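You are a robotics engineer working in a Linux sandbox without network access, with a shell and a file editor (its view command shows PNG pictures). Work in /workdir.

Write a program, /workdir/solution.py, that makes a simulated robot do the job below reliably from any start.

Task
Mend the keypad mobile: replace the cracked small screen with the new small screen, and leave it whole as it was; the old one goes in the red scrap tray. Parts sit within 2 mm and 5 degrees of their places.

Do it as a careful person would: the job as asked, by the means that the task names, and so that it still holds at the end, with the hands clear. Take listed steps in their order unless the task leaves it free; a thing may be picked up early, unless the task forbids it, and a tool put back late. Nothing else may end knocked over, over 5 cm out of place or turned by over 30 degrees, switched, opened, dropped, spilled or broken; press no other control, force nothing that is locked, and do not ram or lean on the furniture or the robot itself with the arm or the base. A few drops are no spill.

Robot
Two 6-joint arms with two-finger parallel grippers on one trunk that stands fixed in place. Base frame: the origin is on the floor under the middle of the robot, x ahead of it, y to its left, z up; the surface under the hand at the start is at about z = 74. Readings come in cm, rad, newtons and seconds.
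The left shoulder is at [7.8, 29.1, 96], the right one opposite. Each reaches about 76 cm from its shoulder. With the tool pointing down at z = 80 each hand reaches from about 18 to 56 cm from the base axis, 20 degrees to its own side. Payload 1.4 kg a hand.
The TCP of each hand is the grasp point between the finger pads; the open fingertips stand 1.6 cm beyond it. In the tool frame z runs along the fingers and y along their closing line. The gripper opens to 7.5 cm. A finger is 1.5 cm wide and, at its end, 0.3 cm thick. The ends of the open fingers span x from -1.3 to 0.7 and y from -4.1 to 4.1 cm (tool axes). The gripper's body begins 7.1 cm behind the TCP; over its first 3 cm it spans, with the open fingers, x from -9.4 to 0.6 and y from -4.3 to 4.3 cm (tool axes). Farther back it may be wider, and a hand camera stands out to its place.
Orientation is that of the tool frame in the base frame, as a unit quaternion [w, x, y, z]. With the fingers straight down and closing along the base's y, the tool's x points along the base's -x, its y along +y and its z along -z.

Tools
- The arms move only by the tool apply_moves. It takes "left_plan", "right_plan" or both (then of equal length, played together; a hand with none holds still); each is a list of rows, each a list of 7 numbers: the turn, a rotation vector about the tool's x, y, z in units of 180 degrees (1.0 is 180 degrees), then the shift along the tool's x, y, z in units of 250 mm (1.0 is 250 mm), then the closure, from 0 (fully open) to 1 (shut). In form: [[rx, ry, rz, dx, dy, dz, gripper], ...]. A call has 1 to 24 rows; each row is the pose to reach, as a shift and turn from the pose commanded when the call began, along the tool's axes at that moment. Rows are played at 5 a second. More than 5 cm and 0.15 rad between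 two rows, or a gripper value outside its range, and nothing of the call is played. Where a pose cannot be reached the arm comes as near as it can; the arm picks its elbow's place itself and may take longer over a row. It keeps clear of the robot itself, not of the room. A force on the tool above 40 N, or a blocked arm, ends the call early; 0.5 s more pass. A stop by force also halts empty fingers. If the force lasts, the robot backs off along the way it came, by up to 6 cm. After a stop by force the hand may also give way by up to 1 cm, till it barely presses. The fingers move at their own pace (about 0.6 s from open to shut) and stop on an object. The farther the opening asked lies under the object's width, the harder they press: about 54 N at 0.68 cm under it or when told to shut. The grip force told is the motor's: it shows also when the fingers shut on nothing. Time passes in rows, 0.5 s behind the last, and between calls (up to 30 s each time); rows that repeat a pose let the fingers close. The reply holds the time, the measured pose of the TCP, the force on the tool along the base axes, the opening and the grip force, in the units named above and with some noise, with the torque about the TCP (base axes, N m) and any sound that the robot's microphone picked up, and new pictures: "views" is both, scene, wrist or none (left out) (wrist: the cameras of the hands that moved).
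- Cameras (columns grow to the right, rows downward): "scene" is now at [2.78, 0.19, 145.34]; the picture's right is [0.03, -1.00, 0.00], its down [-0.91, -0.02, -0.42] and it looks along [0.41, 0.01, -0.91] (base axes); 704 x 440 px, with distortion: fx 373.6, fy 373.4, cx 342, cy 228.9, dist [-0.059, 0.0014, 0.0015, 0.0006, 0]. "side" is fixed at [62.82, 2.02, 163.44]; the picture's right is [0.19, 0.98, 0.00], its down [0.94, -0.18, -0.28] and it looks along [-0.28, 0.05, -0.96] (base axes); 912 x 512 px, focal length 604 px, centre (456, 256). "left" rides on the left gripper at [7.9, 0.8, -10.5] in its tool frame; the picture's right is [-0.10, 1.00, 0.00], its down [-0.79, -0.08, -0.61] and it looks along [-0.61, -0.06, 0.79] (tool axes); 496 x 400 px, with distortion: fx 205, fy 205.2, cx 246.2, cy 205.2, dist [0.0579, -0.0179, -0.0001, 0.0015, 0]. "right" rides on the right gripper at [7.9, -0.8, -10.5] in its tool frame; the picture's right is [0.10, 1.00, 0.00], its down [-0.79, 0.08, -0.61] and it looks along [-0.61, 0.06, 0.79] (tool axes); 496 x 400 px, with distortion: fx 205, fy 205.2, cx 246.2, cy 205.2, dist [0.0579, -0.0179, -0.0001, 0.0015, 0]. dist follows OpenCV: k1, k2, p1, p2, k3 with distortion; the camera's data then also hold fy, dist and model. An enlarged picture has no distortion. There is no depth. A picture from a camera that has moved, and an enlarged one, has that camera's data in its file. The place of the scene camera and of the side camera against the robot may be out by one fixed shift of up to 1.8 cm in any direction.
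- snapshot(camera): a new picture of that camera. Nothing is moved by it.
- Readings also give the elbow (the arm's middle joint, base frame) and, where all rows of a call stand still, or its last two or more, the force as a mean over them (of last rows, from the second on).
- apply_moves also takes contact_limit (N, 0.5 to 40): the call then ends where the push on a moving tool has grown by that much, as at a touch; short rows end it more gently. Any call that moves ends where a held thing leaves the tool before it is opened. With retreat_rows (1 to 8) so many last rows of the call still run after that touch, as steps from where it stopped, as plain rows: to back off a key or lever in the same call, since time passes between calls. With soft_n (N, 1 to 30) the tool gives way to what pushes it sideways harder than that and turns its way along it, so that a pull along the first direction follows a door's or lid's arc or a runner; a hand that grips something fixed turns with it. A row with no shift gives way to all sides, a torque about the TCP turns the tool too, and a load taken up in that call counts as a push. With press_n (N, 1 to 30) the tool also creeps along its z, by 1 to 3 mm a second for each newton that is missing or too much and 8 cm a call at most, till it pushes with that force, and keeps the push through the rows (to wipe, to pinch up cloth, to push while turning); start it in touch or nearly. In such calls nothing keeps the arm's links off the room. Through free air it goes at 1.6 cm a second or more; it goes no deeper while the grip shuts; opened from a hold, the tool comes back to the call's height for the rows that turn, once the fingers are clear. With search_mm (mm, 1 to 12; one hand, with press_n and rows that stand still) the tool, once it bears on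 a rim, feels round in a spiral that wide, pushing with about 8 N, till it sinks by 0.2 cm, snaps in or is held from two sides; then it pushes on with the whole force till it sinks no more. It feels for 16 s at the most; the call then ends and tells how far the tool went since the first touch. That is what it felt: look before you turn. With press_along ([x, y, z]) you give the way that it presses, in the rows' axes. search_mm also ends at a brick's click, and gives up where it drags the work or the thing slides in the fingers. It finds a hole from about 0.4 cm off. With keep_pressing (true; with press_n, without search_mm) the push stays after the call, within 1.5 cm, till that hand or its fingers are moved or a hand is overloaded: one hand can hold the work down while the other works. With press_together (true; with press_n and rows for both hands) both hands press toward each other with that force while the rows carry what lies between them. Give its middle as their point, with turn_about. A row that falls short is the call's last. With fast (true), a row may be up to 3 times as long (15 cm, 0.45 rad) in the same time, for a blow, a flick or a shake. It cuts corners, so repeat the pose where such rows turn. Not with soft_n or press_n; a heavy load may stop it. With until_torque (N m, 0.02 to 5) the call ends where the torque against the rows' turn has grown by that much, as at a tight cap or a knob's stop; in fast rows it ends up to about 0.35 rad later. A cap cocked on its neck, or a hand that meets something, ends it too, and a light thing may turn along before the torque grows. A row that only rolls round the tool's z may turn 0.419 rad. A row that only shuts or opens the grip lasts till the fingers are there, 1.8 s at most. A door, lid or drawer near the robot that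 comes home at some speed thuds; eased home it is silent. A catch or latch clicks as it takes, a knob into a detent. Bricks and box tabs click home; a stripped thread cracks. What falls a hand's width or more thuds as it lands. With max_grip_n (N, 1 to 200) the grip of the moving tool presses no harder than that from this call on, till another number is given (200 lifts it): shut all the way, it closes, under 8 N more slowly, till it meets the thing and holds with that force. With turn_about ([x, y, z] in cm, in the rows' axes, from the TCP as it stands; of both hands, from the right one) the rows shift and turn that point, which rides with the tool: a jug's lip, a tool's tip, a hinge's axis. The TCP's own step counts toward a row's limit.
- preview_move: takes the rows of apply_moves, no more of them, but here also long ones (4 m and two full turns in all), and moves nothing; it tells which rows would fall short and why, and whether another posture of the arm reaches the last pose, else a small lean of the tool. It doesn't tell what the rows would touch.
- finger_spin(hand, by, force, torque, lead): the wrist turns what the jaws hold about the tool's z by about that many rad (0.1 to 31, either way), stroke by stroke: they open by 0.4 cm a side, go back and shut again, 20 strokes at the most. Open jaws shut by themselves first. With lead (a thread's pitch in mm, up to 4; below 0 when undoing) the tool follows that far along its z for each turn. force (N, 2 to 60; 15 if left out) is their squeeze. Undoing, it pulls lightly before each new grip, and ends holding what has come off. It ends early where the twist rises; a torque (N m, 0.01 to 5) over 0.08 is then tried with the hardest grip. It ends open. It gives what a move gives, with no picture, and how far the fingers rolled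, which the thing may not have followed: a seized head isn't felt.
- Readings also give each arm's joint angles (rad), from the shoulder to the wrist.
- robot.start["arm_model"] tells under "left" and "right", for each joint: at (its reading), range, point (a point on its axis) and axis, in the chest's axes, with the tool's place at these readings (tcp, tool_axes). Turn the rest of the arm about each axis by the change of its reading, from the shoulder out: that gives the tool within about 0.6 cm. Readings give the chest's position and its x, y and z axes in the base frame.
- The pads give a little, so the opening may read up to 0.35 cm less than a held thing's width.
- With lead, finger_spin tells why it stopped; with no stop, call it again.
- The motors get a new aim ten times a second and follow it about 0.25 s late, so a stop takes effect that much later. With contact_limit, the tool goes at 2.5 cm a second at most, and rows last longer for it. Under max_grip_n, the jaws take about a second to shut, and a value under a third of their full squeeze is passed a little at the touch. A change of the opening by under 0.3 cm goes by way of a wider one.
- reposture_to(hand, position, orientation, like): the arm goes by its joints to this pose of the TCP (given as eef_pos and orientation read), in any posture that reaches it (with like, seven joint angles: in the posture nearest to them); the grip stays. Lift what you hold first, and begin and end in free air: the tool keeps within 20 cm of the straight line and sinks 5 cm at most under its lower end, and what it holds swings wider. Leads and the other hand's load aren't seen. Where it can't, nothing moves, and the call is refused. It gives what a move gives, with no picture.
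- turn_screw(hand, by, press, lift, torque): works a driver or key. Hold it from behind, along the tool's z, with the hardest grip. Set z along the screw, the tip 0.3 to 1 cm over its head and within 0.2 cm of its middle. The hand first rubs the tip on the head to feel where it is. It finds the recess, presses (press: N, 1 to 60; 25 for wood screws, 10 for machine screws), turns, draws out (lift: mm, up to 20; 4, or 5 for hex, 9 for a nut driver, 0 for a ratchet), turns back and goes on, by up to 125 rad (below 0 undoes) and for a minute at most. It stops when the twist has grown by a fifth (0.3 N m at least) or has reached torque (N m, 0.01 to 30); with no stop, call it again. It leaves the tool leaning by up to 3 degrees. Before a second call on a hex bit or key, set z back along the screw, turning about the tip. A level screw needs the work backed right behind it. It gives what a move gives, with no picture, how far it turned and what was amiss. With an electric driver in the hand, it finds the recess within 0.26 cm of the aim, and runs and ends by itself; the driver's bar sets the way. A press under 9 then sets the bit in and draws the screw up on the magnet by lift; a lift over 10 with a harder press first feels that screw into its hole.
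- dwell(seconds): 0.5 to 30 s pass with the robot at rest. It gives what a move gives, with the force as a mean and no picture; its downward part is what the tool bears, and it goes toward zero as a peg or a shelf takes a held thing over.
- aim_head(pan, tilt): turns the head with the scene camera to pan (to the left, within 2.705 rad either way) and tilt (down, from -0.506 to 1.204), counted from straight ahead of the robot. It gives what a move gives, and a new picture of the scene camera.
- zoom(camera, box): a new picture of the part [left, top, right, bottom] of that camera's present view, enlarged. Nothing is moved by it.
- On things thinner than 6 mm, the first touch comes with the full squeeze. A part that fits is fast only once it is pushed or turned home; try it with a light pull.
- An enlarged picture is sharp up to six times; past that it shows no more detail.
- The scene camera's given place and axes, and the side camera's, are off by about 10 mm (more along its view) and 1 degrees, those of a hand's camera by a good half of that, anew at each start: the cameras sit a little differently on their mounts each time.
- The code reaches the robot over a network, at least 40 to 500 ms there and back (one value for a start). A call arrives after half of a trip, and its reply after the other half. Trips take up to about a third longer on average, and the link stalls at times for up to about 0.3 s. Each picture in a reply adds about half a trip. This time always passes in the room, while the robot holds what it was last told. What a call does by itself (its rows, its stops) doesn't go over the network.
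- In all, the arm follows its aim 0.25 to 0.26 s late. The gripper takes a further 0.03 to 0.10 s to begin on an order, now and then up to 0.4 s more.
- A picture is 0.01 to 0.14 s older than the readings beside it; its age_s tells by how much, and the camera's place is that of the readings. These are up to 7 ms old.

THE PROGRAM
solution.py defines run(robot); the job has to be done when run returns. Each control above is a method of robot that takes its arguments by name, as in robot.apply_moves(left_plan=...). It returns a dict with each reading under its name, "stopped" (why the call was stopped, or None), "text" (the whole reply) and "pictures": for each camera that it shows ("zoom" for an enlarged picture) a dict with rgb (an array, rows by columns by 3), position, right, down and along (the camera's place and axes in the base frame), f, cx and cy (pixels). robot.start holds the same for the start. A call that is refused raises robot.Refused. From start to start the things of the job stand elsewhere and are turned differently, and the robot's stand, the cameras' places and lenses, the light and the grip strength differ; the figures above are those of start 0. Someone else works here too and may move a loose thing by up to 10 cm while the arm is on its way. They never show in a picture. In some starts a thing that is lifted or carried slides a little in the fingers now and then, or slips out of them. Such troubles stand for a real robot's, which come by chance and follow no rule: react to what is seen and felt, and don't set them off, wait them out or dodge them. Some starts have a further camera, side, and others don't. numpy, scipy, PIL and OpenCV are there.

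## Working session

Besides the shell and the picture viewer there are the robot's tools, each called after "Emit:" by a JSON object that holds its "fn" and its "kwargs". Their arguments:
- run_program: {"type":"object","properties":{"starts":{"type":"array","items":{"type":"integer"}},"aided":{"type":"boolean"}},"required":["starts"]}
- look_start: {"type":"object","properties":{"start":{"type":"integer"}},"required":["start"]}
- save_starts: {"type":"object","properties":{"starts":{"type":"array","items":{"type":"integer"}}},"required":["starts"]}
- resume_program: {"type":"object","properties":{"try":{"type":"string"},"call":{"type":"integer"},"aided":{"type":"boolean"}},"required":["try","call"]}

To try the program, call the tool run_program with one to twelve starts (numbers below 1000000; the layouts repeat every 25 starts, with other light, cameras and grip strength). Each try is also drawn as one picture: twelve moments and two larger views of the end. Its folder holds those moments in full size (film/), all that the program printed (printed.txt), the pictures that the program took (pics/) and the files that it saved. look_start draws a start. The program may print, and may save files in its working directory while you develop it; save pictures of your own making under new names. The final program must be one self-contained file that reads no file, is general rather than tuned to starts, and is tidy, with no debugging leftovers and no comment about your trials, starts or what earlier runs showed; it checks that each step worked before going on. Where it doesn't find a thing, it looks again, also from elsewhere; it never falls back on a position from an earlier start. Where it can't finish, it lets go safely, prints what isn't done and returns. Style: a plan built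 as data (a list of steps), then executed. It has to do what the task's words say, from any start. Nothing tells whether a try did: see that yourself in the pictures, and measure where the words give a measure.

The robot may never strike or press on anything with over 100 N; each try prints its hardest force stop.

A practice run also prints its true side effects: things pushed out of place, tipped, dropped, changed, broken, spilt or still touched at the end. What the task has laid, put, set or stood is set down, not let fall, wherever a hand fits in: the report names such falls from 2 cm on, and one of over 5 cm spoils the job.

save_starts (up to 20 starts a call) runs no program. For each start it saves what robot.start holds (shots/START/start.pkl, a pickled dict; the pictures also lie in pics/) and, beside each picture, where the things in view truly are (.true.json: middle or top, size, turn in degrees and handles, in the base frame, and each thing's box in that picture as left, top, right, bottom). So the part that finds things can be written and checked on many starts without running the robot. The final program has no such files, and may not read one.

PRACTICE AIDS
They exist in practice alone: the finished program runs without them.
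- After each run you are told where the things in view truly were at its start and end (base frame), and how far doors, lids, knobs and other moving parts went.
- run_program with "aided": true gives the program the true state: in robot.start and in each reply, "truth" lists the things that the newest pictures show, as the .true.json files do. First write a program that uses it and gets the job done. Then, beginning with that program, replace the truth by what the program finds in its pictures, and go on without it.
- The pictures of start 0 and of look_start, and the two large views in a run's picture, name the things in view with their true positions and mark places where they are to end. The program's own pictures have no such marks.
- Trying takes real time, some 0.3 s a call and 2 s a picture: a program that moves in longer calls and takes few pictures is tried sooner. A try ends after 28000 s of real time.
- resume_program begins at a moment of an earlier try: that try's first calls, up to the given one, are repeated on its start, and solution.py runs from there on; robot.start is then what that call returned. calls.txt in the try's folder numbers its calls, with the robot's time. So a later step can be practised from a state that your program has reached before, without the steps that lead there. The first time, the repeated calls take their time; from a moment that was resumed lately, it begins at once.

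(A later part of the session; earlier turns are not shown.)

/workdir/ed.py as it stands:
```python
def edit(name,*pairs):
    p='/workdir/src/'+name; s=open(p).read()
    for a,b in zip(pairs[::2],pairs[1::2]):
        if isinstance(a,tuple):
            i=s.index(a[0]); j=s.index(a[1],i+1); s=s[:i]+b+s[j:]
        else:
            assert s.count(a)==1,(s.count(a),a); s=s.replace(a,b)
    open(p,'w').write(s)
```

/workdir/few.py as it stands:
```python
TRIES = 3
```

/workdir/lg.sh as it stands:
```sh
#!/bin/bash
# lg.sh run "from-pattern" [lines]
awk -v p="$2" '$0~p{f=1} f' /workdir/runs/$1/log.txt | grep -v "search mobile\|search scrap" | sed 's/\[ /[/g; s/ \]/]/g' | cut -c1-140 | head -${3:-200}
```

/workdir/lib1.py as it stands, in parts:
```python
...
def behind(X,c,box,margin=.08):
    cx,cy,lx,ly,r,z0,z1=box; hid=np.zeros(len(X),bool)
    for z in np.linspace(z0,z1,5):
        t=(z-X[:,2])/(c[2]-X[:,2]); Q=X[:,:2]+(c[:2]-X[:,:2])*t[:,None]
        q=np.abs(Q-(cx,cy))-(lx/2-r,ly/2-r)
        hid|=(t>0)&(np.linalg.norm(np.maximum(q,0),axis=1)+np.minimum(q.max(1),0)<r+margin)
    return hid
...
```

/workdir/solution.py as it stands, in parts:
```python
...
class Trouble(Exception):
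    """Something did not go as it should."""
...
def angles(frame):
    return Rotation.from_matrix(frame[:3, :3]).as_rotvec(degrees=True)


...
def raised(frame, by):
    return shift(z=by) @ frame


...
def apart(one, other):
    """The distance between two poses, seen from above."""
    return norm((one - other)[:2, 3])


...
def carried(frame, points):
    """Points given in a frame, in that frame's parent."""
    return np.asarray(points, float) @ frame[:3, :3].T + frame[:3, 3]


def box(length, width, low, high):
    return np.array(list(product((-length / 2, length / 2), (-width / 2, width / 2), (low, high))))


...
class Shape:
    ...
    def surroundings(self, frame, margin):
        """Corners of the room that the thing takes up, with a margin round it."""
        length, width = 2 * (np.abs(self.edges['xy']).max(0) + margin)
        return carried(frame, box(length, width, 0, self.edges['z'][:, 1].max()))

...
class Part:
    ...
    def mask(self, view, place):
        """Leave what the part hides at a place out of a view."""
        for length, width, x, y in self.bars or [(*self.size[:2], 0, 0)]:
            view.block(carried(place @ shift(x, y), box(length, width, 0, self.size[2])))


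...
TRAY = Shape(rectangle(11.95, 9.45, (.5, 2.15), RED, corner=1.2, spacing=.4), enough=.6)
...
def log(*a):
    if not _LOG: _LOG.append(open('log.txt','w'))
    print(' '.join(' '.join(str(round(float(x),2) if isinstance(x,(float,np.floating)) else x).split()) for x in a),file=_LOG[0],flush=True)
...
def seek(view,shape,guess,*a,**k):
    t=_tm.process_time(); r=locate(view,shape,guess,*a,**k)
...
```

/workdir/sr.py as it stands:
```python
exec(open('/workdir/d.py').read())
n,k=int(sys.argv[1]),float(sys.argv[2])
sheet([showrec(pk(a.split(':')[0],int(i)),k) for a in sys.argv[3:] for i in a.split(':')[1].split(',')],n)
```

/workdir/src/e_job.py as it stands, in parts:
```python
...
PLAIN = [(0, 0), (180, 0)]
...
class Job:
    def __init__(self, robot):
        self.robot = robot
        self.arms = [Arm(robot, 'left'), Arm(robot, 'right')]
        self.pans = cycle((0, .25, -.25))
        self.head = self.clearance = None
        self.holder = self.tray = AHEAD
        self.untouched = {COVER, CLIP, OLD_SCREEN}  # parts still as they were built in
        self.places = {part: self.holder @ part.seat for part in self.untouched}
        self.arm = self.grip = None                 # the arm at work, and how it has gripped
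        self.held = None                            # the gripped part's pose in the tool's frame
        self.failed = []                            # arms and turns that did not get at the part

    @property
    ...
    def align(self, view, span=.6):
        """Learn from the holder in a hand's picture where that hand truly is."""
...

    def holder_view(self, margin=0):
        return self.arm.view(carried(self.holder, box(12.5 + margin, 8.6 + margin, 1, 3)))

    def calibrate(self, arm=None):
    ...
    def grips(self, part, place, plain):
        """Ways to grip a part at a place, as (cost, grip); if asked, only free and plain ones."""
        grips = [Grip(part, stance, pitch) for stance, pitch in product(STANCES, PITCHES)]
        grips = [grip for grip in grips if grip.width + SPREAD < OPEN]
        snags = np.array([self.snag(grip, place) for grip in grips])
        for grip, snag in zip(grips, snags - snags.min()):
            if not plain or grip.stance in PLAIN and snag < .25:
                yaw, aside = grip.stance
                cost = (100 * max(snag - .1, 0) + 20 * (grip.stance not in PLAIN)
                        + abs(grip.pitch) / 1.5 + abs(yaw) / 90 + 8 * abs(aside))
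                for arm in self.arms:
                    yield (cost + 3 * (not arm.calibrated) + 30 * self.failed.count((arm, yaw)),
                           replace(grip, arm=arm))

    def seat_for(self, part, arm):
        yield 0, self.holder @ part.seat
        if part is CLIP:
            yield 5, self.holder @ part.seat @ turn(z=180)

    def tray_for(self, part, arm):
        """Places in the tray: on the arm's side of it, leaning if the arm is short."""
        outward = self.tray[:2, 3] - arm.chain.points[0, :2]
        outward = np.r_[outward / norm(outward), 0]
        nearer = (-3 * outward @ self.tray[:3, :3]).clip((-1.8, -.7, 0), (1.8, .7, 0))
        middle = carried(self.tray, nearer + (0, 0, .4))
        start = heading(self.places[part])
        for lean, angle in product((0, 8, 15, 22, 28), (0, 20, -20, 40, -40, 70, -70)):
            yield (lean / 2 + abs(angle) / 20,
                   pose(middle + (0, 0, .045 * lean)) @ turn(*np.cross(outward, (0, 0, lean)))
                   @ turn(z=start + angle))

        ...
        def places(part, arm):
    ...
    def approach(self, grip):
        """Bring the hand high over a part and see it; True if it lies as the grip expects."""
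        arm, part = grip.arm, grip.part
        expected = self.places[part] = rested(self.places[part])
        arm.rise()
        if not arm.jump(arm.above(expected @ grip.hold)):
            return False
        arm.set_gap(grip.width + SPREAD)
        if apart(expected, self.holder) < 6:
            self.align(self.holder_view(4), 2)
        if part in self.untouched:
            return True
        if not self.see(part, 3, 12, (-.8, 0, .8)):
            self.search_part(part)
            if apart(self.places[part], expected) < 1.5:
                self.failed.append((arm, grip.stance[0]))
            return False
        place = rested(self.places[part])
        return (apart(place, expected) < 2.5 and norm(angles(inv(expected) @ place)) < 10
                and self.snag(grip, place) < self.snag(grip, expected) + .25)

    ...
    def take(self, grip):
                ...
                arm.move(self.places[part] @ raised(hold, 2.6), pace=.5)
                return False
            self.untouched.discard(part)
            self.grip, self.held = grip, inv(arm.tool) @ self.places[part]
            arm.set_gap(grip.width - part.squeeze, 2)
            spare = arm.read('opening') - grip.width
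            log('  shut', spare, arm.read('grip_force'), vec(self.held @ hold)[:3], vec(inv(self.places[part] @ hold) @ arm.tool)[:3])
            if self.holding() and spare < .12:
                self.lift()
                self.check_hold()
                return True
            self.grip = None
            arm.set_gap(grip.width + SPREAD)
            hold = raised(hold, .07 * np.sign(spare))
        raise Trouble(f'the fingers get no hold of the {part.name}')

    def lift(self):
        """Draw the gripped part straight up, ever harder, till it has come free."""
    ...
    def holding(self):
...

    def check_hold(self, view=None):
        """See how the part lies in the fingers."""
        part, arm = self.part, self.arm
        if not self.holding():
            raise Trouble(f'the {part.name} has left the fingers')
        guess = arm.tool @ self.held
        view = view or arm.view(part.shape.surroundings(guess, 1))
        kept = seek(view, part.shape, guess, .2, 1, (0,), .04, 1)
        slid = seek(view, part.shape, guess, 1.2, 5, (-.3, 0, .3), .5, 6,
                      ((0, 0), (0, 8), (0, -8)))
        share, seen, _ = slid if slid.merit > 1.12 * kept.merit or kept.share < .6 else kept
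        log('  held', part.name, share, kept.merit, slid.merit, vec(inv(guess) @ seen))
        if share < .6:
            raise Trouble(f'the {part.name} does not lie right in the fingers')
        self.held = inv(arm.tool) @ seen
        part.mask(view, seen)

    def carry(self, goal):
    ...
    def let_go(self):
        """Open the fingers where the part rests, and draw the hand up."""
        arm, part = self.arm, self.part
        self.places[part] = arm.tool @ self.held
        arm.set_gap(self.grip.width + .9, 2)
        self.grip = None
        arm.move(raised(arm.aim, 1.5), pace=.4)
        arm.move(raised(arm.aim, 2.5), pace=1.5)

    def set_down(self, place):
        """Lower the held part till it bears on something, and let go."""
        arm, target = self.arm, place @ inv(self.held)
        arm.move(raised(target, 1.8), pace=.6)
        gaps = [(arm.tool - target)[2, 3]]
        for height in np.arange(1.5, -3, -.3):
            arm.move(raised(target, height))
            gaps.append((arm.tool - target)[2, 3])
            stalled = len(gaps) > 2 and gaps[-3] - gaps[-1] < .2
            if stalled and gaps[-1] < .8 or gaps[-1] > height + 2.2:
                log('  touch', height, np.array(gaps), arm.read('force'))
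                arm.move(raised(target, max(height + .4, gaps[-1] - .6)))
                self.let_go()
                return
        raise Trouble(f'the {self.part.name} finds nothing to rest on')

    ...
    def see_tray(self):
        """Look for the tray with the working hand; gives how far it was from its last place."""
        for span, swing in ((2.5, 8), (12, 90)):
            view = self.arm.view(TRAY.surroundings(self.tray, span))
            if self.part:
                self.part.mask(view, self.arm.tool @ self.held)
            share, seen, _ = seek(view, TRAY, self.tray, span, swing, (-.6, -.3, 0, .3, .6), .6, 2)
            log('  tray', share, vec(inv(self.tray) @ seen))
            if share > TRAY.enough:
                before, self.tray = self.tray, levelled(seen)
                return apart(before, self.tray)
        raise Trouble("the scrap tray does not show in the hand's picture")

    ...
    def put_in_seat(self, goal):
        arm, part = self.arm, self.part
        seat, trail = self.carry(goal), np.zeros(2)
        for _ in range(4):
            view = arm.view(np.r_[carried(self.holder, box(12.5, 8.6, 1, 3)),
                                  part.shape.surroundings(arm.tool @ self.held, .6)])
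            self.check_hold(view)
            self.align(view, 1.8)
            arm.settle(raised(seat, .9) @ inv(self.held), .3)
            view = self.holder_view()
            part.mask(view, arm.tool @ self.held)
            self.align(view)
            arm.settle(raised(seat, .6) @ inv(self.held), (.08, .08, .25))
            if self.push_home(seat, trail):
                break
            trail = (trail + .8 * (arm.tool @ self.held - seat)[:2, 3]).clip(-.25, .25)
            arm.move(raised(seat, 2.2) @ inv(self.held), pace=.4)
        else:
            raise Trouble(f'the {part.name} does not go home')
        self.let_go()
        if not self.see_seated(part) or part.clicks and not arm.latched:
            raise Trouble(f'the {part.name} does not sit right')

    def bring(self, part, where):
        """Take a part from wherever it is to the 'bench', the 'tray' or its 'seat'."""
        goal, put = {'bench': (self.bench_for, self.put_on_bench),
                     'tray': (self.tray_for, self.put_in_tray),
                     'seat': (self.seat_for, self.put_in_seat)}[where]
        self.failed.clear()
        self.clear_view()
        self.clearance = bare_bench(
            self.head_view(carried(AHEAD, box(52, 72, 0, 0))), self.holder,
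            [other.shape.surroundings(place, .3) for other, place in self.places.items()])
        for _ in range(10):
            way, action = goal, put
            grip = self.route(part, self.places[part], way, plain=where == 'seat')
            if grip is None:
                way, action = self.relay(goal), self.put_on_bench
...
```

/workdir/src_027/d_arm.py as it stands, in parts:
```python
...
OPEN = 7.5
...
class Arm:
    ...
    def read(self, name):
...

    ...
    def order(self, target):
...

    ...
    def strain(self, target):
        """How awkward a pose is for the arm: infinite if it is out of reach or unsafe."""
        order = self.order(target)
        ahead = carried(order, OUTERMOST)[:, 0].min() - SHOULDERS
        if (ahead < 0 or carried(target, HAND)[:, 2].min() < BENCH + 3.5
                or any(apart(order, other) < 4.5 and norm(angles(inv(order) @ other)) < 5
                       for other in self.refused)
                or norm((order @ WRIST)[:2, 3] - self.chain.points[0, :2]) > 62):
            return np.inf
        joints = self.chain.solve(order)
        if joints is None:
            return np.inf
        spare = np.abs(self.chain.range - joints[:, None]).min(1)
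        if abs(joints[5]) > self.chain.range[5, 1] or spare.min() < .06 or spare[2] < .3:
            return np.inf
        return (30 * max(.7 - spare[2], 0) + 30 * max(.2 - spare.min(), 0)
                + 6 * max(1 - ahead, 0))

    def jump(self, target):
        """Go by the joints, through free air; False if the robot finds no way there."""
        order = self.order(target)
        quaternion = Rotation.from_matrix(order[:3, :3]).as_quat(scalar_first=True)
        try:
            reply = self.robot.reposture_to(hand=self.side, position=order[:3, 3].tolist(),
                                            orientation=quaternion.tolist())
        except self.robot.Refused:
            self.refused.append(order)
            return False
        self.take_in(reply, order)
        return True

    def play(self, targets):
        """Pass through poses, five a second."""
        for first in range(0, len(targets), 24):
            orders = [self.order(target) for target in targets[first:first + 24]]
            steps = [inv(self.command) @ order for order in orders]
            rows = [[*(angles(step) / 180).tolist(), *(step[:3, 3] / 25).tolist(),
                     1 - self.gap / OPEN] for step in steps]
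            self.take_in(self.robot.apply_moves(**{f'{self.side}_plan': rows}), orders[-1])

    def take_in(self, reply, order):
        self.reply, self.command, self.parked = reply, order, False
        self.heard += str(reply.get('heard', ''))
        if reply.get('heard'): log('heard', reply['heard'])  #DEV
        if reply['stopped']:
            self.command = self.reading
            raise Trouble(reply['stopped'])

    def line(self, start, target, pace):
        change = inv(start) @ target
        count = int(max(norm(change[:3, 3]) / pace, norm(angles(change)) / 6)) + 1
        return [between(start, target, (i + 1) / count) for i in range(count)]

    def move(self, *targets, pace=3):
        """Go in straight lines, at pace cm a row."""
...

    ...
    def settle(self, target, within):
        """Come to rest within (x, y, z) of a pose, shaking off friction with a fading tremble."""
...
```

```bash
cd /workdir && python3 - <<'EOF'
exec(open('/workdir/ed.py').read())
edit('d_arm.py',
'''        return (30 * max(.7 - spare[2], 0) + 30 * max(.2 - spare.min(), 0)
                + 6 * max(1 - ahead, 0))
''','''        return (30 * max(.7 - spare[2], 0) + 8 * max(1 - spare[2], 0)
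                + 30 * max(.2 - spare.min(), 0) + 6 * max(1 - ahead, 0))
''',
'''        self.take_in(reply, order)
        return True
''','''        self.take_in(reply, order)
        if reply['stopped']:
            raise Trouble(reply['stopped'])
        return True
''',
('''    def play(self, targets):''','''    def line('''),
'''    def play(self, targets):
        """Pass through poses, five a second. Open fingers are meant to leave a part behind."""
        opened = self.gap > self.read('opening') - .15
        for first in range(0, len(targets), 24):
            orders = [self.order(target) for target in targets[first:first + 24]]
            steps = [inv(self.command) @ order for order in orders]
            rows = [[*(angles(step) / 180).tolist(), *(step[:3, 3] / 25).tolist(),
                     1 - self.gap / OPEN] for step in steps]
            self.take_in(self.robot.apply_moves(**{f'{self.side}_plan': rows}), orders[-1])
            stopped = self.reply['stopped']
            if stopped and opened and 'left the tool' in stopped:
                log('spurious', stopped)
                return self.move(targets[-1], pace=1)
            if stopped:
                raise Trouble(stopped)

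    def take_in(self, reply, order):
        self.reply, self.parked = reply, False
        self.command = self.reading if reply['stopped'] else order
        self.heard += str(reply.get('heard', ''))
        if reply.get('heard'): log('heard', reply['heard'])  #DEV

''')
edit('e_job.py',
'''        self.failed = []                            # arms and turns that did not get at the part
''','''        self.blind = []                             # arms and turns that did not show the part
        self.blocked = []                           # places and turns where the fingers stuck
''',
('''        snags = np.array([self.snag(grip, place) for grip in grips])''','''    def seat_for('''),
'''        snags = np.array([self.snag(grip, place) for grip in grips])
        blocked = [yaw for where, yaw in self.blocked if apart(where, place) < 1.5]
        for grip, snag in zip(grips, snags - snags.min()):
            yaw, aside = grip.stance
            snag += .4 * blocked.count(yaw % 180)
            if not plain or grip.stance in PLAIN and snag < .25:
                cost = (100 * max(snag - .1, 0) + 20 * (grip.stance not in PLAIN)
                        + abs(grip.pitch) / 1.5 + abs(yaw) / 90 + 8 * abs(aside))
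                for arm in self.arms:
                    yield (cost + 3 * (not arm.calibrated) + 30 * self.blind.count((arm, yaw)),
                           replace(grip, arm=arm))

''',
'''            yield (lean / 2 + abs(angle) / 20,''','''            yield (lean / 5 + abs(angle) / 20,''',
'''                self.failed.append((arm, grip.stance[0]))
            return False
''','''                self.blind.append((arm, grip.stance[0]))
            return False
''',
'''                self.failed.append((arm, grip.stance[0]))
                arm.move(''','''                self.blocked.append((self.places[part], grip.stance[0] % 180))
                arm.move(''',
'''        self.failed.clear()
''','''        self.blind.clear()
''',
'''                self.lift()
                self.check_hold()
''','''                self.lift()
                self.check_hold(give=.15)
''',
('''    def check_hold(self, view=None):''','''        slid = seek('''),
'''    def check_hold(self, give=.04):
        """See how the part lies in the fingers: as it did, within some give, or slid."""
        part, arm = self.part, self.arm
        if not self.holding():
            raise Trouble(f'the {part.name} has left the fingers')
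        guess = arm.tool @ self.held
        view = arm.view(part.shape.surroundings(guess, 1))
        kept = seek(view, part.shape, guess, .2, 1, (-give, 0, give), give, 1.3)
''',
'''        self.held = inv(arm.tool) @ seen
        part.mask(view, seen)
''','''        self.held = inv(arm.tool) @ seen
''',
'''        """Open the fingers where the part rests, and draw the hand up."""
        arm, part = self.arm, self.part
''','''        """Take off the push, open the fingers where the part rests, and draw the hand up."""
        arm, part = self.arm, self.part
        arm.move(raised(arm.aim, max((arm.tool - arm.aim)[2, 3] - .3, 0)), pace=.3)
''',
'''                arm.move(raised(target, max(height + .4, gaps[-1] - .6)))
''','',
'''            view = arm.view(np.r_[carried(self.holder, box(12.5, 8.6, 1, 3)),
                                  part.shape.surroundings(arm.tool @ self.held, .6)])
            self.check_hold(view)
            self.align(view, 1.8)
            arm.settle(raised(seat, .9) @ inv(self.held), .3)
            view = self.holder_view()
            part.mask(view, arm.tool @ self.held)
            self.align(view)
''','''            self.check_hold()
            self.align(self.holder_view(1), 1.8)
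            arm.settle(raised(seat, .9) @ inv(self.held), .3)
            self.align(self.holder_view())
''',
'''    def holder_view(self, margin=0):
        return self.arm.view(carried(self.holder, box(12.5 + margin, 8.6 + margin, 1, 3)))
''','''    def hand_view(self, points):
        """A picture from the working hand, with what it holds left out."""
        view = self.arm.view(points)
        if self.part:
            self.part.mask(view, self.arm.tool @ self.held)
        return view

    def holder_view(self, margin=0):
        return self.hand_view(carried(self.holder, box(12.5 + margin, 8.6 + margin, 1, 3)))
''',
'''            view = self.arm.view(TRAY.surroundings(self.tray, span))
            if self.part:
                self.part.mask(view, self.arm.tool @ self.held)
''','''            view = self.hand_view(TRAY.surroundings(self.tray, span))
''')
EOF
grep -n "failed" src/*.py; python3 make.py final && awk 'length>100{print FILENAME": "FNR": "$0}' solution.py; python3 make.py dev few.py
```

```text
solution.py: 1231:             share, seen, _ = locate(view, TRAY, self.tray, span, swing, (-.6, -.3, 0, .3, .6), .6, 2)
```

```bash
cd /workdir && python3 - <<'EOF'
exec(open('/workdir/ed.py').read())
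edit('e_job.py',
'''        self.blind.clear()
''','''        self.blind, self.blocked = [], []
''',
'''swing, (-.6, -.3, 0, .3, .6), .6, 2)''','''swing, (-.6, -.3, 0, .3, .6),
                                    .6, 2)''')
EOF
python3 make.py dev few.py
```

```text
(no output)
```

Emit:
{"fn": "run_program", "kwargs": {"starts": [416,417,418,419,420,421,422,423,424]}}

```text
start 416: the program ran to its end; ended at 752 s after 306 calls; force stops 0; side effects: none; picture: runs/029_start416/film.png
truly, at the start (base frame, cm): keypad middle [36.6, 7.6, 76.2], turned -45.0 degrees; new small screen middle [22.7, 13.9, 75.2], turned -51.0 degrees; front cover middle [38.4, 9.4, 76.0], turned -45.0 degrees; cracked small screen middle [40.2, 11.2, 76.0], turned -45.0 degrees; scrap top [47.6, 0.2, 74.4], turned -45.0 degrees; small main board middle [26.8, 35.3, 75.2], turned -43.0 degrees; parts mat middle [29.5, 19.4, 74.5], turned -51.0 degrees; fingerprint sensor plate middle [23.0, 31.5, 75.0], turned -47.0 degrees; charging port board middle [19.3, 27.8, 75.2], turned -48.0 degrees; earpiece middle [15.6, 24.1, 75.2], turned -42.0 degrees; parts mat middle [16.5, 30.6, 74.5], turned -45.0 degrees; compact battery middle [19.9, 39.9, 75.3], turned -47.0 degrees; red scrap tray middle [47.6, 0.2, 75.1], turned -45.0 degrees; leaflet middle [67.1, 20.0, 87.3], turned -39.0 degrees; leaflet middle [25.9, 64.1, 87.3], turned -45.0 degrees
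truly, at the end (base frame, cm): keypad middle [36.6, 7.6, 76.2], turned -45.0 degrees; new small screen middle [40.3, 11.2, 76.0], turned -45.0 degrees; screen clip middle [40.2, 11.2, 76.1], turned -45.0 degrees; front cover middle [38.4, 9.4, 76.0], turned -45.0 degrees; cracked small screen middle [46.7, 0.2, 74.6], turned -25.0 degrees; scrap top [47.6, 0.2, 74.4], turned -45.0 degrees; small main board middle [26.8, 35.3, 75.2], turned -43.0 degrees; fingerprint sensor plate middle [23.0, 31.5, 75.0], turned -47.0 degrees; charging port board middle [19.3, 27.8, 75.2], turned -48.0 degrees; compact battery middle [19.9, 39.9, 75.3], turned -47.0 degrees; parts mat middle [16.5, 30.6, 74.5], turned -45.0 degrees; parts mat middle [29.5, 19.4, 74.5], turned -51.0 degrees; leaflet middle [25.9, 64.1, 87.3], turned -45.0 degrees
Trouble: stopped in row 12 (left hand): the held thing left the tool; the commanded pose is now the measured one
Trouble: the screen clip does not go home

start 417: the program ran to its end; ended at 540 s after 233 calls; force stops 0; side effects: none; picture: runs/029_start417/film.png
truly, at the start (base frame, cm): keypad middle [43.6, 0.5, 76.2], turned -45.0 degrees; new small screen middle [28.2, 4.8, 75.2], turned -42.0 degrees; front cover middle [45.5, 2.3, 76.0], turned -45.0 degrees; cracked small screen middle [47.3, 4.2, 76.0], turned -45.0 degrees; scrap top [54.7, -6.9, 74.4], turned -45.0 degrees; fingerprint sensor plate middle [30.1, 24.4, 75.0], turned -47.0 degrees; charging port board middle [26.4, 20.7, 75.2], turned -48.0 degrees; parts mat middle [34.1, 11.3, 74.5], turned -42.0 degrees; small main board middle [33.9, 28.2, 75.2], turned -43.0 degrees; earpiece middle [22.7, 17.0, 75.2], turned -42.0 degrees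; parts mat middle [23.6, 23.5, 74.5], turned -45.0 degrees; twin camera middle [21.7, 27.6, 75.3], turned -49.0 degrees; compact battery middle [26.9, 32.9, 75.3], turned -47.0 degrees; vibration motor middle [19.2, 13.5, 75.2], turned -48.0 degrees; loudspeaker middle [17.8, 23.7, 75.2], turned -42.0 degrees; red scrap tray middle [54.7, -6.9, 75.1], turned -45.0 degrees
truly, at the end (base frame, cm): keypad middle [43.6, 0.5, 76.2], turned -45.0 degrees; new small screen middle [47.3, 4.1, 76.0], turned -45.0 degrees; screen clip middle [47.3, 4.2, 76.1], turned -45.0 degrees; front cover middle [45.5, 2.3, 76.0], turned -45.0 degrees; cracked small screen middle [53.1, -5.4, 74.6], turned -47.0 degrees; scrap top [54.8, -7.3, 74.4], turned -47.0 degrees; compact battery middle [26.9, 32.9, 75.3], turned -47.0 degrees; twin camera middle [21.7, 27.6, 75.3], turned -49.0 degrees; small main board middle [33.9, 28.2, 75.2], turned -43.0 degrees; fingerprint sensor plate middle [30.1, 24.4, 75.0], turned -47.0 degrees; parts mat middle [23.6, 23.5, 74.5], turned -45.0 degrees; charging port board middle [26.4, 20.7, 75.2], turned -48.0 degrees; loudspeaker middle [17.8, 23.7, 75.2], turned -42.0 degrees; leaflet middle [33.0, 57.0, 87.3], turned -45.0 degrees; earpiece middle [22.7, 17.0, 75.2], turned -42.0 degrees; vibration motor middle [19.2, 13.5, 75.2], turned -48.0 degrees
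Trouble: the scrap tray does not show in the hand's picture

start 418: the program ran to its end; ended at 531 s after 236 calls; force stops 0; side effects: none; picture: runs/029_start418/film.png
truly, at the start (base frame, cm): keypad middle [47.2, 4.0, 76.2], turned -45.0 degrees; new small screen middle [31.6, 8.2, 75.2], turned -43.0 degrees; front cover middle [49.0, 5.9, 76.0], turned -45.0 degrees; cracked small screen middle [50.8, 7.7, 76.0], turned -45.0 degrees; scrap top [58.2, -3.3, 74.4], turned -45.0 degrees; charging port board middle [29.9, 24.2, 75.2], turned -48.0 degrees; earpiece middle [26.2, 20.6, 75.2], turned -42.0 degrees; fingerprint sensor plate middle [33.6, 27.9, 75.0], turned -47.0 degrees; parts mat middle [37.6, 14.6, 74.5], turned -43.0 degrees; vibration motor middle [22.7, 17.0, 75.2], turned -48.0 degrees; parts mat middle [27.1, 27.1, 74.5], turned -45.0 degrees; small main board middle [37.4, 31.7, 75.2], turned -43.0 degrees; twin camera middle [25.3, 31.2, 75.3], turned -49.0 degrees; loudspeaker middle [21.3, 27.2, 75.2], turned -42.0 degrees; compact battery middle [30.5, 36.4, 75.3], turned -47.0 degrees; slotted speaker mesh middle [17.3, 23.3, 75.1], turned -45.0 degrees
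truly, at the end (base frame, cm): keypad middle [47.2, 4.0, 76.2], turned -45.0 degrees; new small screen middle [31.6, 8.2, 75.2], turned -43.0 degrees; screen clip middle [45.3, -9.7, 74.2], turned -70.0 degrees; front cover middle [39.2, -4.6, 74.5], turned -45.0 degrees; cracked small screen middle [55.0, 2.7, 74.7], turned -45.0 degrees; scrap top [58.2, -3.3, 74.4], turned -45.0 degrees; twin camera middle [25.3, 31.2, 75.3], turned -49.0 degrees; compact battery middle [30.5, 36.4, 75.3], turned -47.0 degrees; loudspeaker middle [21.3, 27.2, 75.2], turned -42.0 degrees; charging port board middle [29.9, 24.2, 75.2], turned -48.0 degrees; fingerprint sensor plate middle [33.6, 27.9, 75.0], turned -47.0 degrees; parts mat middle [27.1, 27.1, 74.5], turned -45.0 degrees; small main board middle [37.4, 31.7, 75.2], turned -43.0 degrees; earpiece middle [26.2, 20.6, 75.2], turned -42.0 degrees; slotted speaker mesh middle [17.3, 23.3, 75.1], turned -45.0 degrees; vibration motor middle [22.7, 17.0, 75.2], turned -48.0 degrees
Trouble: stopped in row 7 (left hand): the held thing left the tool; the commanded pose is now the measured one
Trouble: the cracked screen does not stay put
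Trouble: the cracked screen does not stay put
Not done: put the cracked screen in the scrap tray; put in the new screen; click on the screen clip; click on the front cover

start 419: the program ran to its end; ended at 414 s after 192 calls; force stops 0; side effects: none; picture: runs/029_start419/film.png
truly, at the start (base frame, cm): keypad middle [50.7, 7.6, 76.2], turned -45.0 degrees; new small screen middle [34.3, 10.6, 75.2], turned -46.0 degrees; front cover middle [52.5, 9.4, 76.0], turned -45.0 degrees; cracked small screen middle [54.4, 11.2, 76.0], turned -45.0 degrees; scrap top [61.7, 0.2, 74.4], turned -45.0 degrees; earpiece middle [29.8, 24.1, 75.2], turned -42.0 degrees; charging port board middle [33.4, 27.8, 75.2], turned -48.0 degrees; vibration motor middle [26.2, 20.6, 75.2], turned -48.0 degrees; fingerprint sensor plate middle [37.1, 31.5, 75.0], turned -47.0 degrees; loudspeaker middle [24.8, 30.8, 75.2], turned -42.0 degrees; parts mat middle [30.6, 30.6, 74.5], turned -45.0 degrees; twin camera middle [28.8, 34.7, 75.3], turned -49.0 degrees; slotted speaker mesh middle [20.9, 26.8, 75.1], turned -45.0 degrees; parts mat middle [40.7, 16.6, 74.5], turned -46.0 degrees; small main board middle [40.9, 35.3, 75.2], turned -43.0 degrees; compact battery middle [34.0, 40.0, 75.3], turned -47.0 degrees
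truly, at the end (base frame, cm): keypad middle [50.7, 7.6, 76.2], turned -45.0 degrees; new small screen middle [54.4, 11.3, 76.0], turned -45.0 degrees; screen clip middle [54.4, 11.2, 76.1], turned -45.0 degrees; front cover middle [52.5, 9.4, 76.0], turned -45.0 degrees; cracked small screen middle [59.9, 0.3, 74.6], turned -46.0 degrees; scrap top [61.7, 0.2, 74.4], turned -45.0 degrees; twin camera middle [28.8, 34.7, 75.3], turned -49.0 degrees; loudspeaker middle [24.8, 30.8, 75.2], turned -42.0 degrees; slotted speaker mesh middle [20.9, 26.8, 75.1], turned -45.0 degrees; parts mat middle [30.6, 30.6, 74.5], turned -45.0 degrees; charging port board middle [33.4, 27.8, 75.2], turned -48.0 degrees; compact battery middle [34.0, 40.0, 75.3], turned -47.0 degrees; earpiece middle [29.8, 24.1, 75.2], turned -42.0 degrees; fingerprint sensor plate middle [37.1, 31.5, 75.0], turned -47.0 degrees; vibration motor middle [26.2, 20.6, 75.2], turned -48.0 degrees; small main board middle [40.9, 35.3, 75.2], turned -43.0 degrees

start 420: the program ran to its end; ended at 599 s after 259 calls; force stops 0; side effects: none; picture: runs/029_start420/film.png
truly, at the start (base frame, cm): keypad middle [40.1, 4.0, 76.2], turned -45.0 degrees; new small screen middle [25.3, 8.9, 75.2], turned -47.0 degrees; front cover middle [41.9, 5.9, 76.0], turned -45.0 degrees; cracked small screen middle [43.8, 7.7, 76.0], turned -45.0 degrees; scrap top [51.1, -3.3, 74.4], turned -45.0 degrees; parts mat middle [31.7, 14.9, 74.5], turned -47.0 degrees; charging port board middle [22.8, 24.3, 75.2], turned -48.0 degrees; earpiece middle [19.2, 20.6, 75.2], turned -42.0 degrees; fingerprint sensor plate middle [26.5, 27.9, 75.0], turned -47.0 degrees; red scrap tray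 middle [51.1, -3.3, 75.1], turned -45.0 degrees; small main board middle [30.3, 31.7, 75.2], turned -43.0 degrees; parts mat middle [20.0, 27.1, 74.5], turned -45.0 degrees; twin camera middle [18.2, 31.2, 75.3], turned -49.0 degrees; compact battery middle [23.4, 36.4, 75.3], turned -47.0 degrees; leaflet middle [64.8, 27.4, 87.3], turned -47.0 degrees
truly, at the end (base frame, cm): keypad middle [40.1, 4.0, 76.2], turned -45.0 degrees; new small screen middle [43.8, 7.7, 76.0], turned -46.0 degrees; screen clip middle [43.8, 7.7, 76.1], turned -45.0 degrees; front cover middle [41.9, 5.9, 76.0], turned -45.0 degrees; cracked small screen middle [49.2, -2.5, 74.6], turned -45.0 degrees; scrap top [50.8, -3.1, 74.4], turned -45.0 degrees; compact battery middle [23.4, 36.4, 75.3], turned -47.0 degrees; small main board middle [30.3, 31.7, 75.2], turned -43.0 degrees; fingerprint sensor plate middle [26.5, 27.9, 75.0], turned -47.0 degrees; twin camera middle [18.2, 31.2, 75.3], turned -49.0 degrees; charging port board middle [22.8, 24.3, 75.2], turned -48.0 degrees; parts mat middle [20.0, 27.1, 74.5], turned -45.0 degrees; leaflet middle [29.5, 60.6, 87.3], turned -45.0 degrees; earpiece middle [19.2, 20.6, 75.2], turned -42.0 degrees; parts mat middle [31.7, 14.9, 74.5], turned -47.0 degrees; leaflet middle [64.8, 27.4, 87.3], turned -47.0 degrees
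Trouble: the screen clip does not sit right

start 421: the program ran to its end; ended at 985 s after 405 calls; force stops 0; side effects: none; picture: runs/029_start421/film.png
truly, at the start (base frame, cm): keypad middle [46.2, -5.5, 76.2], turned -90.0 degrees; new small screen middle [34.0, 9.3, 75.2], turned -97.0 degrees; front cover middle [48.8, -5.5, 76.0], turned -90.0 degrees; cracked small screen middle [51.4, -5.5, 76.0], turned -90.0 degrees; scrap top [48.8, -18.5, 74.4], turned -90.0 degrees; parts mat middle [42.7, 8.2, 74.5], turned -97.0 degrees; vibration motor middle [38.1, 21.0, 75.2], turned -93.0 degrees; red scrap tray middle [48.8, -18.5, 75.1], turned -90.0 degrees; earpiece middle [43.1, 21.0, 75.2], turned -87.0 degrees; charging port board middle [48.3, 21.0, 75.2], turned -93.0 degrees; slotted speaker mesh middle [38.7, 29.2, 75.1], turned -90.0 degrees; loudspeaker middle [44.3, 29.2, 75.2], turned -87.0 degrees; parts mat middle [48.3, 25.0, 74.5], turned -90.0 degrees; fingerprint sensor plate middle [53.5, 21.0, 75.0], turned -92.0 degrees; twin camera middle [49.9, 29.2, 75.3], turned -94.0 degrees; small main board middle [58.9, 21.0, 75.2], turned -88.0 degrees
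truly, at the end (base frame, cm): keypad middle [46.2, -5.5, 76.2], turned -90.0 degrees; new small screen middle [51.4, -5.5, 76.0], turned -90.0 degrees; screen clip middle [51.4, -5.5, 76.1], turned -90.0 degrees; front cover middle [48.8, -5.5, 76.0], turned -90.0 degrees; cracked small screen middle [47.8, -19.3, 74.6], turned -90.0 degrees; scrap top [49.3, -18.7, 74.4], turned -92.0 degrees; slotted speaker mesh middle [38.7, 29.2, 75.1], turned -90.0 degrees; vibration motor middle [38.1, 21.0, 75.2], turned -93.0 degrees; loudspeaker middle [44.3, 29.2, 75.2], turned -87.0 degrees; earpiece middle [43.1, 21.0, 75.2], turned -87.0 degrees; twin camera middle [49.9, 29.2, 75.3], turned -94.0 degrees; parts mat middle [48.3, 25.0, 74.5], turned -90.0 degrees; charging port board middle [48.3, 21.0, 75.2], turned -93.0 degrees; red scrap tray middle [49.3, -18.7, 75.1], turned -92.0 degrees; fingerprint sensor plate middle [53.5, 21.0, 75.0], turned -92.0 degrees; compact battery middle [57.3, 29.2, 75.3], turned -92.0 degrees
Trouble: stopped in row 13 (right hand): the held thing left the tool; the commanded pose is now the measured one
Trouble: the screen clip does not stay put
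Trouble: the screen clip does not go home

start 422: the program ran to its end; ended at 530 s after 217 calls; force stops 0; side effects: none; picture: runs/029_start422/film.png
truly, at the start (base frame, cm): keypad middle [43.6, 0.5, 76.2], turned -45.0 degrees; new small screen middle [30.9, 7.2, 75.2], turned -52.0 degrees; front cover middle [45.5, 2.3, 76.0], turned -45.0 degrees; cracked small screen middle [47.3, 4.2, 76.0], turned -45.0 degrees; scrap top [54.7, -6.9, 74.4], turned -45.0 degrees; charging port board middle [26.4, 20.7, 75.2], turned -48.0 degrees; earpiece middle [22.7, 17.0, 75.2], turned -42.0 degrees; fingerprint sensor plate middle [30.1, 24.4, 75.0], turned -47.0 degrees; vibration motor middle [19.2, 13.5, 75.2], turned -48.0 degrees; parts mat middle [23.6, 23.5, 74.5], turned -45.0 degrees; small main board middle [33.9, 28.2, 75.2], turned -43.0 degrees; parts mat middle [37.8, 12.6, 74.5], turned -52.0 degrees; twin camera middle [21.7, 27.6, 75.3], turned -49.0 degrees; loudspeaker middle [17.8, 23.7, 75.2], turned -42.0 degrees; compact battery middle [26.9, 32.9, 75.3], turned -47.0 degrees; red scrap tray middle [54.7, -6.9, 75.1], turned -45.0 degrees
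truly, at the end (base frame, cm): keypad middle [43.6, 0.5, 76.2], turned -45.0 degrees; new small screen middle [47.3, 4.1, 76.0], turned -45.0 degrees; screen clip middle [47.3, 4.2, 76.1], turned -45.0 degrees; front cover middle [45.5, 2.3, 76.0], turned -45.0 degrees; cracked small screen middle [53.2, -6.0, 74.6], turned -45.0 degrees; scrap top [54.5, -6.8, 74.4], turned -45.0 degrees; compact battery middle [26.9, 32.9, 75.3], turned -47.0 degrees; twin camera middle [21.7, 27.6, 75.3], turned -49.0 degrees; small main board middle [33.9, 28.2, 75.2], turned -43.0 degrees; fingerprint sensor plate middle [30.1, 24.4, 75.0], turned -47.0 degrees; parts mat middle [23.6, 23.5, 74.5], turned -45.0 degrees; charging port board middle [26.4, 20.7, 75.2], turned -48.0 degrees; loudspeaker middle [17.8, 23.7, 75.2], turned -42.0 degrees; leaflet middle [33.0, 57.0, 87.3], turned -45.0 degrees; earpiece middle [22.7, 17.0, 75.2], turned -42.0 degrees; vibration motor middle [19.2, 13.5, 75.2], turned -48.0 degrees

start 423: the program ran to its end; ended at 754 s after 278 calls; force stops 0; side effects: none; picture: runs/029_start423/film.png
truly, at the start (base frame, cm): keypad middle [43.6, 0.5, 76.2], turned -45.0 degrees; new small screen middle [36.0, 11.0, 75.2], turned -51.0 degrees; front cover middle [45.5, 2.3, 76.0], turned -45.0 degrees; cracked small screen middle [47.3, 4.2, 76.0], turned -45.0 degrees; scrap top [54.7, -6.9, 74.4], turned -45.0 degrees; earpiece middle [22.7, 17.0, 75.2], turned -42.0 degrees; vibration motor middle [19.2, 13.5, 75.2], turned -48.0 degrees; charging port board middle [26.4, 20.7, 75.2], turned -48.0 degrees; fingerprint sensor plate middle [30.1, 24.4, 75.0], turned -47.0 degrees; loudspeaker middle [17.8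, 23.7, 75.2], turned -42.0 degrees; parts mat middle [23.6, 23.5, 74.5], turned -45.0 degrees; twin camera middle [21.7, 27.6, 75.3], turned -49.0 degrees; parts mat middle [42.8, 16.6, 74.5], turned -51.0 degrees; small main board middle [33.9, 28.2, 75.2], turned -43.0 degrees; compact battery middle [26.9, 32.9, 75.3], turned -47.0 degrees; red scrap tray middle [54.7, -6.9, 75.1], turned -45.0 degrees
truly, at the end (base frame, cm): keypad middle [43.6, 0.5, 76.2], turned -45.0 degrees; new small screen middle [47.3, 4.2, 76.0], turned -45.0 degrees; screen clip middle [47.3, 4.2, 76.1], turned -45.0 degrees; front cover middle [45.5, 2.3, 76.0], turned -45.0 degrees; cracked small screen middle [52.1, -4.7, 74.6], turned -44.0 degrees; scrap top [53.6, -6.1, 74.4], turned -46.0 degrees; compact battery middle [26.9, 32.9, 75.3], turned -47.0 degrees; twin camera middle [21.7, 27.6, 75.3], turned -49.0 degrees; fingerprint sensor plate middle [30.1, 24.4, 75.0], turned -47.0 degrees; small main board middle [33.9, 28.2, 75.2], turned -43.0 degrees; parts mat middle [23.6, 23.5, 74.5], turned -45.0 degrees; charging port board middle [26.4, 20.7, 75.2], turned -48.0 degrees; loudspeaker middle [17.8, 23.7, 75.2], turned -42.0 degrees; earpiece middle [22.7, 17.0, 75.2], turned -42.0 degrees; vibration motor middle [19.2, 13.5, 75.2], turned -48.0 degrees; leaflet middle [33.0, 57.0, 87.3], turned -45.0 degrees
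Trouble: the new screen does not go home

start 424: the program ran to its end; ended at 557 s after 240 calls; force stops 0; side effects: none; picture: runs/029_start424/film.png
truly, at the start (base frame, cm): keypad middle [43.6, 0.5, 76.2], turned -45.0 degrees; new small screen middle [29.1, 7.5, 75.2], turned -46.0 degrees; front cover middle [45.5, 2.3, 76.0], turned -45.0 degrees; cracked small screen middle [47.3, 4.2, 76.0], turned -45.0 degrees; scrap top [54.7, -6.9, 74.4], turned -45.0 degrees; fingerprint sensor plate middle [30.1, 24.4, 75.0], turned -47.0 degrees; charging port board middle [26.4, 20.7, 75.2], turned -48.0 degrees; parts mat middle [35.5, 13.5, 74.5], turned -46.0 degrees; small main board middle [33.9, 28.2, 75.2], turned -43.0 degrees; earpiece middle [22.7, 17.0, 75.2], turned -42.0 degrees; parts mat middle [23.6, 23.5, 74.5], turned -45.0 degrees; twin camera middle [21.7, 27.6, 75.3], turned -49.0 degrees; compact battery middle [26.9, 32.9, 75.3], turned -47.0 degrees; vibration motor middle [19.2, 13.5, 75.2], turned -48.0 degrees; loudspeaker middle [17.8, 23.7, 75.2], turned -42.0 degrees; red scrap tray middle [54.7, -6.9, 75.1], turned -45.0 degrees
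truly, at the end (base frame, cm): keypad middle [43.6, 0.5, 76.2], turned -45.0 degrees; new small screen middle [47.3, 4.2, 76.0], turned -45.0 degrees; screen clip middle [47.3, 4.2, 76.1], turned -45.0 degrees; front cover middle [45.5, 2.3, 76.0], turned -45.0 degrees; cracked small screen middle [52.9, -6.4, 74.6], turned -43.0 degrees; scrap top [54.3, -6.5, 74.4], turned -45.0 degrees; compact battery middle [26.9, 32.9, 75.3], turned -47.0 degrees; small main board middle [33.9, 28.2, 75.2], turned -43.0 degrees; fingerprint sensor plate middle [30.1, 24.4, 75.0], turned -47.0 degrees; twin camera middle [21.7, 27.6, 75.3], turned -49.0 degrees; charging port board middle [26.4, 20.7, 75.2], turned -48.0 degrees; parts mat middle [23.6, 23.5, 74.5], turned -45.0 degrees; loudspeaker middle [17.8, 23.7, 75.2], turned -42.0 degrees; earpiece middle [22.7, 17.0, 75.2], turned -42.0 degrees; leaflet middle [33.0, 57.0, 87.3], turned -45.0 degrees; vibration motor middle [19.2, 13.5, 75.2], turned -48.0 degrees
```

```bash
cd /workdir && ./lg.sh 029_start418 "put the cracked" 120 2>/dev/null | grep -v "^ease"
```

```text
==== put the cracked screen in the scrap tray
grip cracked screen left (180, 0) 0 True
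#37 #38 align 0.85 [0.22 -0.21 -0.13 -0.52 -0.25 -0.23]
#39 align 0.89 [-0.04 -0.07 0.03 0.14 0.11 -0.05]
#40 seated cracked screen 0.98 [0.01 -0. -0.01 0.02 -0.18 0.02]
settle [-0. -0.05 0.06]
#41 align 0.8 [-0.11 -0.03 0.05 0. 0.07 0.]
#42 seated cracked screen 0.97 [0.01 -0. 0. -0.02 -0.2 -0.03]
settle [-0.11 0.03 -0.12]
settle [-0.07 -0. -0.18]
settle [0.02 -0.03 -0.01]
shut -0.13 20.2 [0.01 -0.03 -0.01] [0.02 0.01 0.02]
lift 2.2 1.86 [3.7, -2.3, -0.5] 3.27
#43 #44 held cracked screen 0.94 0.66 0.66 [-0.07 -0.04 0. 0.01 -0.05 -0.12]
carry [58.19 -1.65 75.66 -23.11 -17.08 44.65]
TROUBLE stopped in row 7 (left hand): the held thing left the tool; the commanded pose is now the measured one
grip cracked screen left (-90, 0) 21 True
mount [0.04 -0.16 -0.76 -0.82 -0.18 -0.06] 0.99
#50 #51 align 0.95 [0.02 -0.1 -0.09 0.07 0.05 0.]
bias [1.35 2.31 0.03] [-0.2 1.04 3.08]
grip cracked screen left (-90, 0) 21 True
#52 #53 align 0.77 [0.08 -0.27 0.11 0.06 -0.84 0.28]
#54 #55 see cracked screen 0.54 [0.96 -1.17 -0.2 2.25 -1.56 1.26]
#56 search cracked screen False 1 0.55 [52.01 8.39 73.81 0.31 1.02 -44.33]
#57 search cracked screen False 1 0.31 [51.47 8.12 74.05 0.01 0.69 -44.54]
#58 search cracked screen False 7 0.68 [56.19 4.66 74.5 16.53 7.08 44.98]
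#59 search cracked screen False 1 0.94 [56.13 4.74 74.5 18.47 7.93 45.18]
grip cracked screen right (0, 0) 28 True
mount [-0.34 -0.19 0.76 0.08 0.19 0.21] 0.98
#60 #61 align 0.87 [2.54 1.29 1.53 0.98 -5.84 0.05]
bias [2.03 1.81 -1.08] [-4.86 3.38 -0.05]
grip cracked screen right (0, 0) 28 True
#62 #63 see cracked screen 0.8 [-0.12 -0.38 -0.15 -0.98 -0.33 0.5]
#64 see cracked screen 0.05 [0.41 0.16 -0.39 -0.8 -1.9 1.02]
grip cracked screen right (0, 0) 28 True
#65 #66 see cracked screen 0.96 [0.01 -0.02 0.1 -0.05 0.07 0.03]
#67 see cracked screen 0.18 [0.62 0.22 0.14 2.36 -0.28 0.71]
grip cracked screen right (0, 0) 28 True
#68 #69 see cracked screen 0.94 [-0. 0.02 -0.03 0.01 -0. -0.04]
#70 see cracked screen 0.05 [0.43 0.22 -0.5 -0.93 -2.25 0.83]
grip cracked screen right (0, 0) 28 True
#71 #72 see cracked screen 0.9 [0.01 0. 0.01 0.05 0. -0.11]
#73 see cracked screen 0.04 [-0.75 -0.05 -0.26 -0.88 -1.27 1.42]
grip cracked screen right (0, 0) 28 True
#74 #75 see cracked screen 0.92 [-0.01 0.01 0. 0. 0.06 0.05]
#76 see cracked screen 0.05 [0.53 0.1 -0.31 -0.96 -2.24 1.08]
grip cracked screen right (0, 0) 28 True
#77 #78 see cracked screen 0.95 [0.01 -0. -0.02 0.03 -0.07 0.04]
#79 see cracked screen 0.05 [0.46 0.21 -0.41 -1.05 -2.29 0.86]
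grip cracked screen right (0, 0) 28 True
#80 #81 see cracked screen 0.96 [-0. 0.01 0.03 -0.12 0. -0.04]
#82 see cracked screen 0.04 [-0.84 -0.15 -0.27 -0.68 -0.68 1.37]
TROUBLE the cracked screen does not stay put
grip cracked screen right (0, 0) 28 True
mount [-0.34 -0.17 0.75 0.1 0.12 0.25] 0.98
#88 #89 align 0.9 [0.42 0.28 0.09 0.07 -0.04 0.01]
bias [1.92 1.35 -1.17] [-4.94 3.36 -0.07]
grip cracked screen right (0, 0) 28 True
#90 #91 see cracked screen 0.94 [-0.43 -0.32 -0.04 0.05 0.04 -0.05]
#92 see cracked screen 0.21 [0.29 -0. 0.15 -1.14 -0.01 0.33]
grip cracked screen right (0, 0) 28 True
#93 #94 see cracked screen 0.93 [0.02 0. 0.02 -0.01 -0.08 -0.07]
#95 see cracked screen 0.05 [0.41 -0.05 -0.29 -0.93 -2.03 1.01]
grip cracked screen right (0, 0) 28 True
#96 #97 see cracked screen 0.89 [0.01 0.01 0.02 -0. 0. 0.04]
#98 see cracked screen 0.18 [0.61 -0.02 0.25 2.23 -0.58 0.46]
grip cracked screen right (0, 0) 28 True
#99 #100 see cracked screen 0.85 [-0.04 -0.02 -0.03 -0.1 0.09 -0.]
#101 see cracked screen 0.02 [0.15 0.03 0.49 0.72 -1.25 0.46]
grip cracked screen right (0, 0) 28 True
#102 #103 see cracked screen 0.93 [-0.01 -0.01 0.02 -0.02 -0.09 -0.06]
#104 see cracked screen 0.02 [0.07 0.11 0.52 1.34 -1.34 0.71]
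grip cracked screen right (0, 0) 28 True
#105 #106 see cracked screen 0.89 [0.02 0.02 -0.01 0.09 0.06 0.08]
#107 see cracked screen 0.05 [0.56 0.08 0.31 0.09 0.07 1.99]
grip cracked screen right (0, 0) 28 True
#108 #109 see cracked screen 0.82 [0. -0.02 0.01 -0.08 0.04 0.01]
#110 see cracked screen 0.04 [0.12 -0.04 -0.35 -0.81 -1.46 0.91]
grip cracked screen right (0, 0) 28 True
#111 #112 see cracked screen 0.86 [-0.01 0.01 -0. 0.07 -0.03 0.]
#113 see cracked screen 0.08 [0.52 0.17 0.37 1.18 -1.91 0.65]
grip cracked screen right (0, 0) 28 True
#114 #115 see cracked screen 0.92 [0.01 0.01 -0.01 -0.05 -0.05 -0.05]
#116 see cracked screen 0.04 [-0.76 -0.08 -0.26 -0.94 -1.8 0.97]
TROUBLE the cracked screen does not stay put
```

```bash
cd /workdir && python3 sr.py 3 1.0 029_start418:59,61,62,64,67,70
```

```text
(no output)
```

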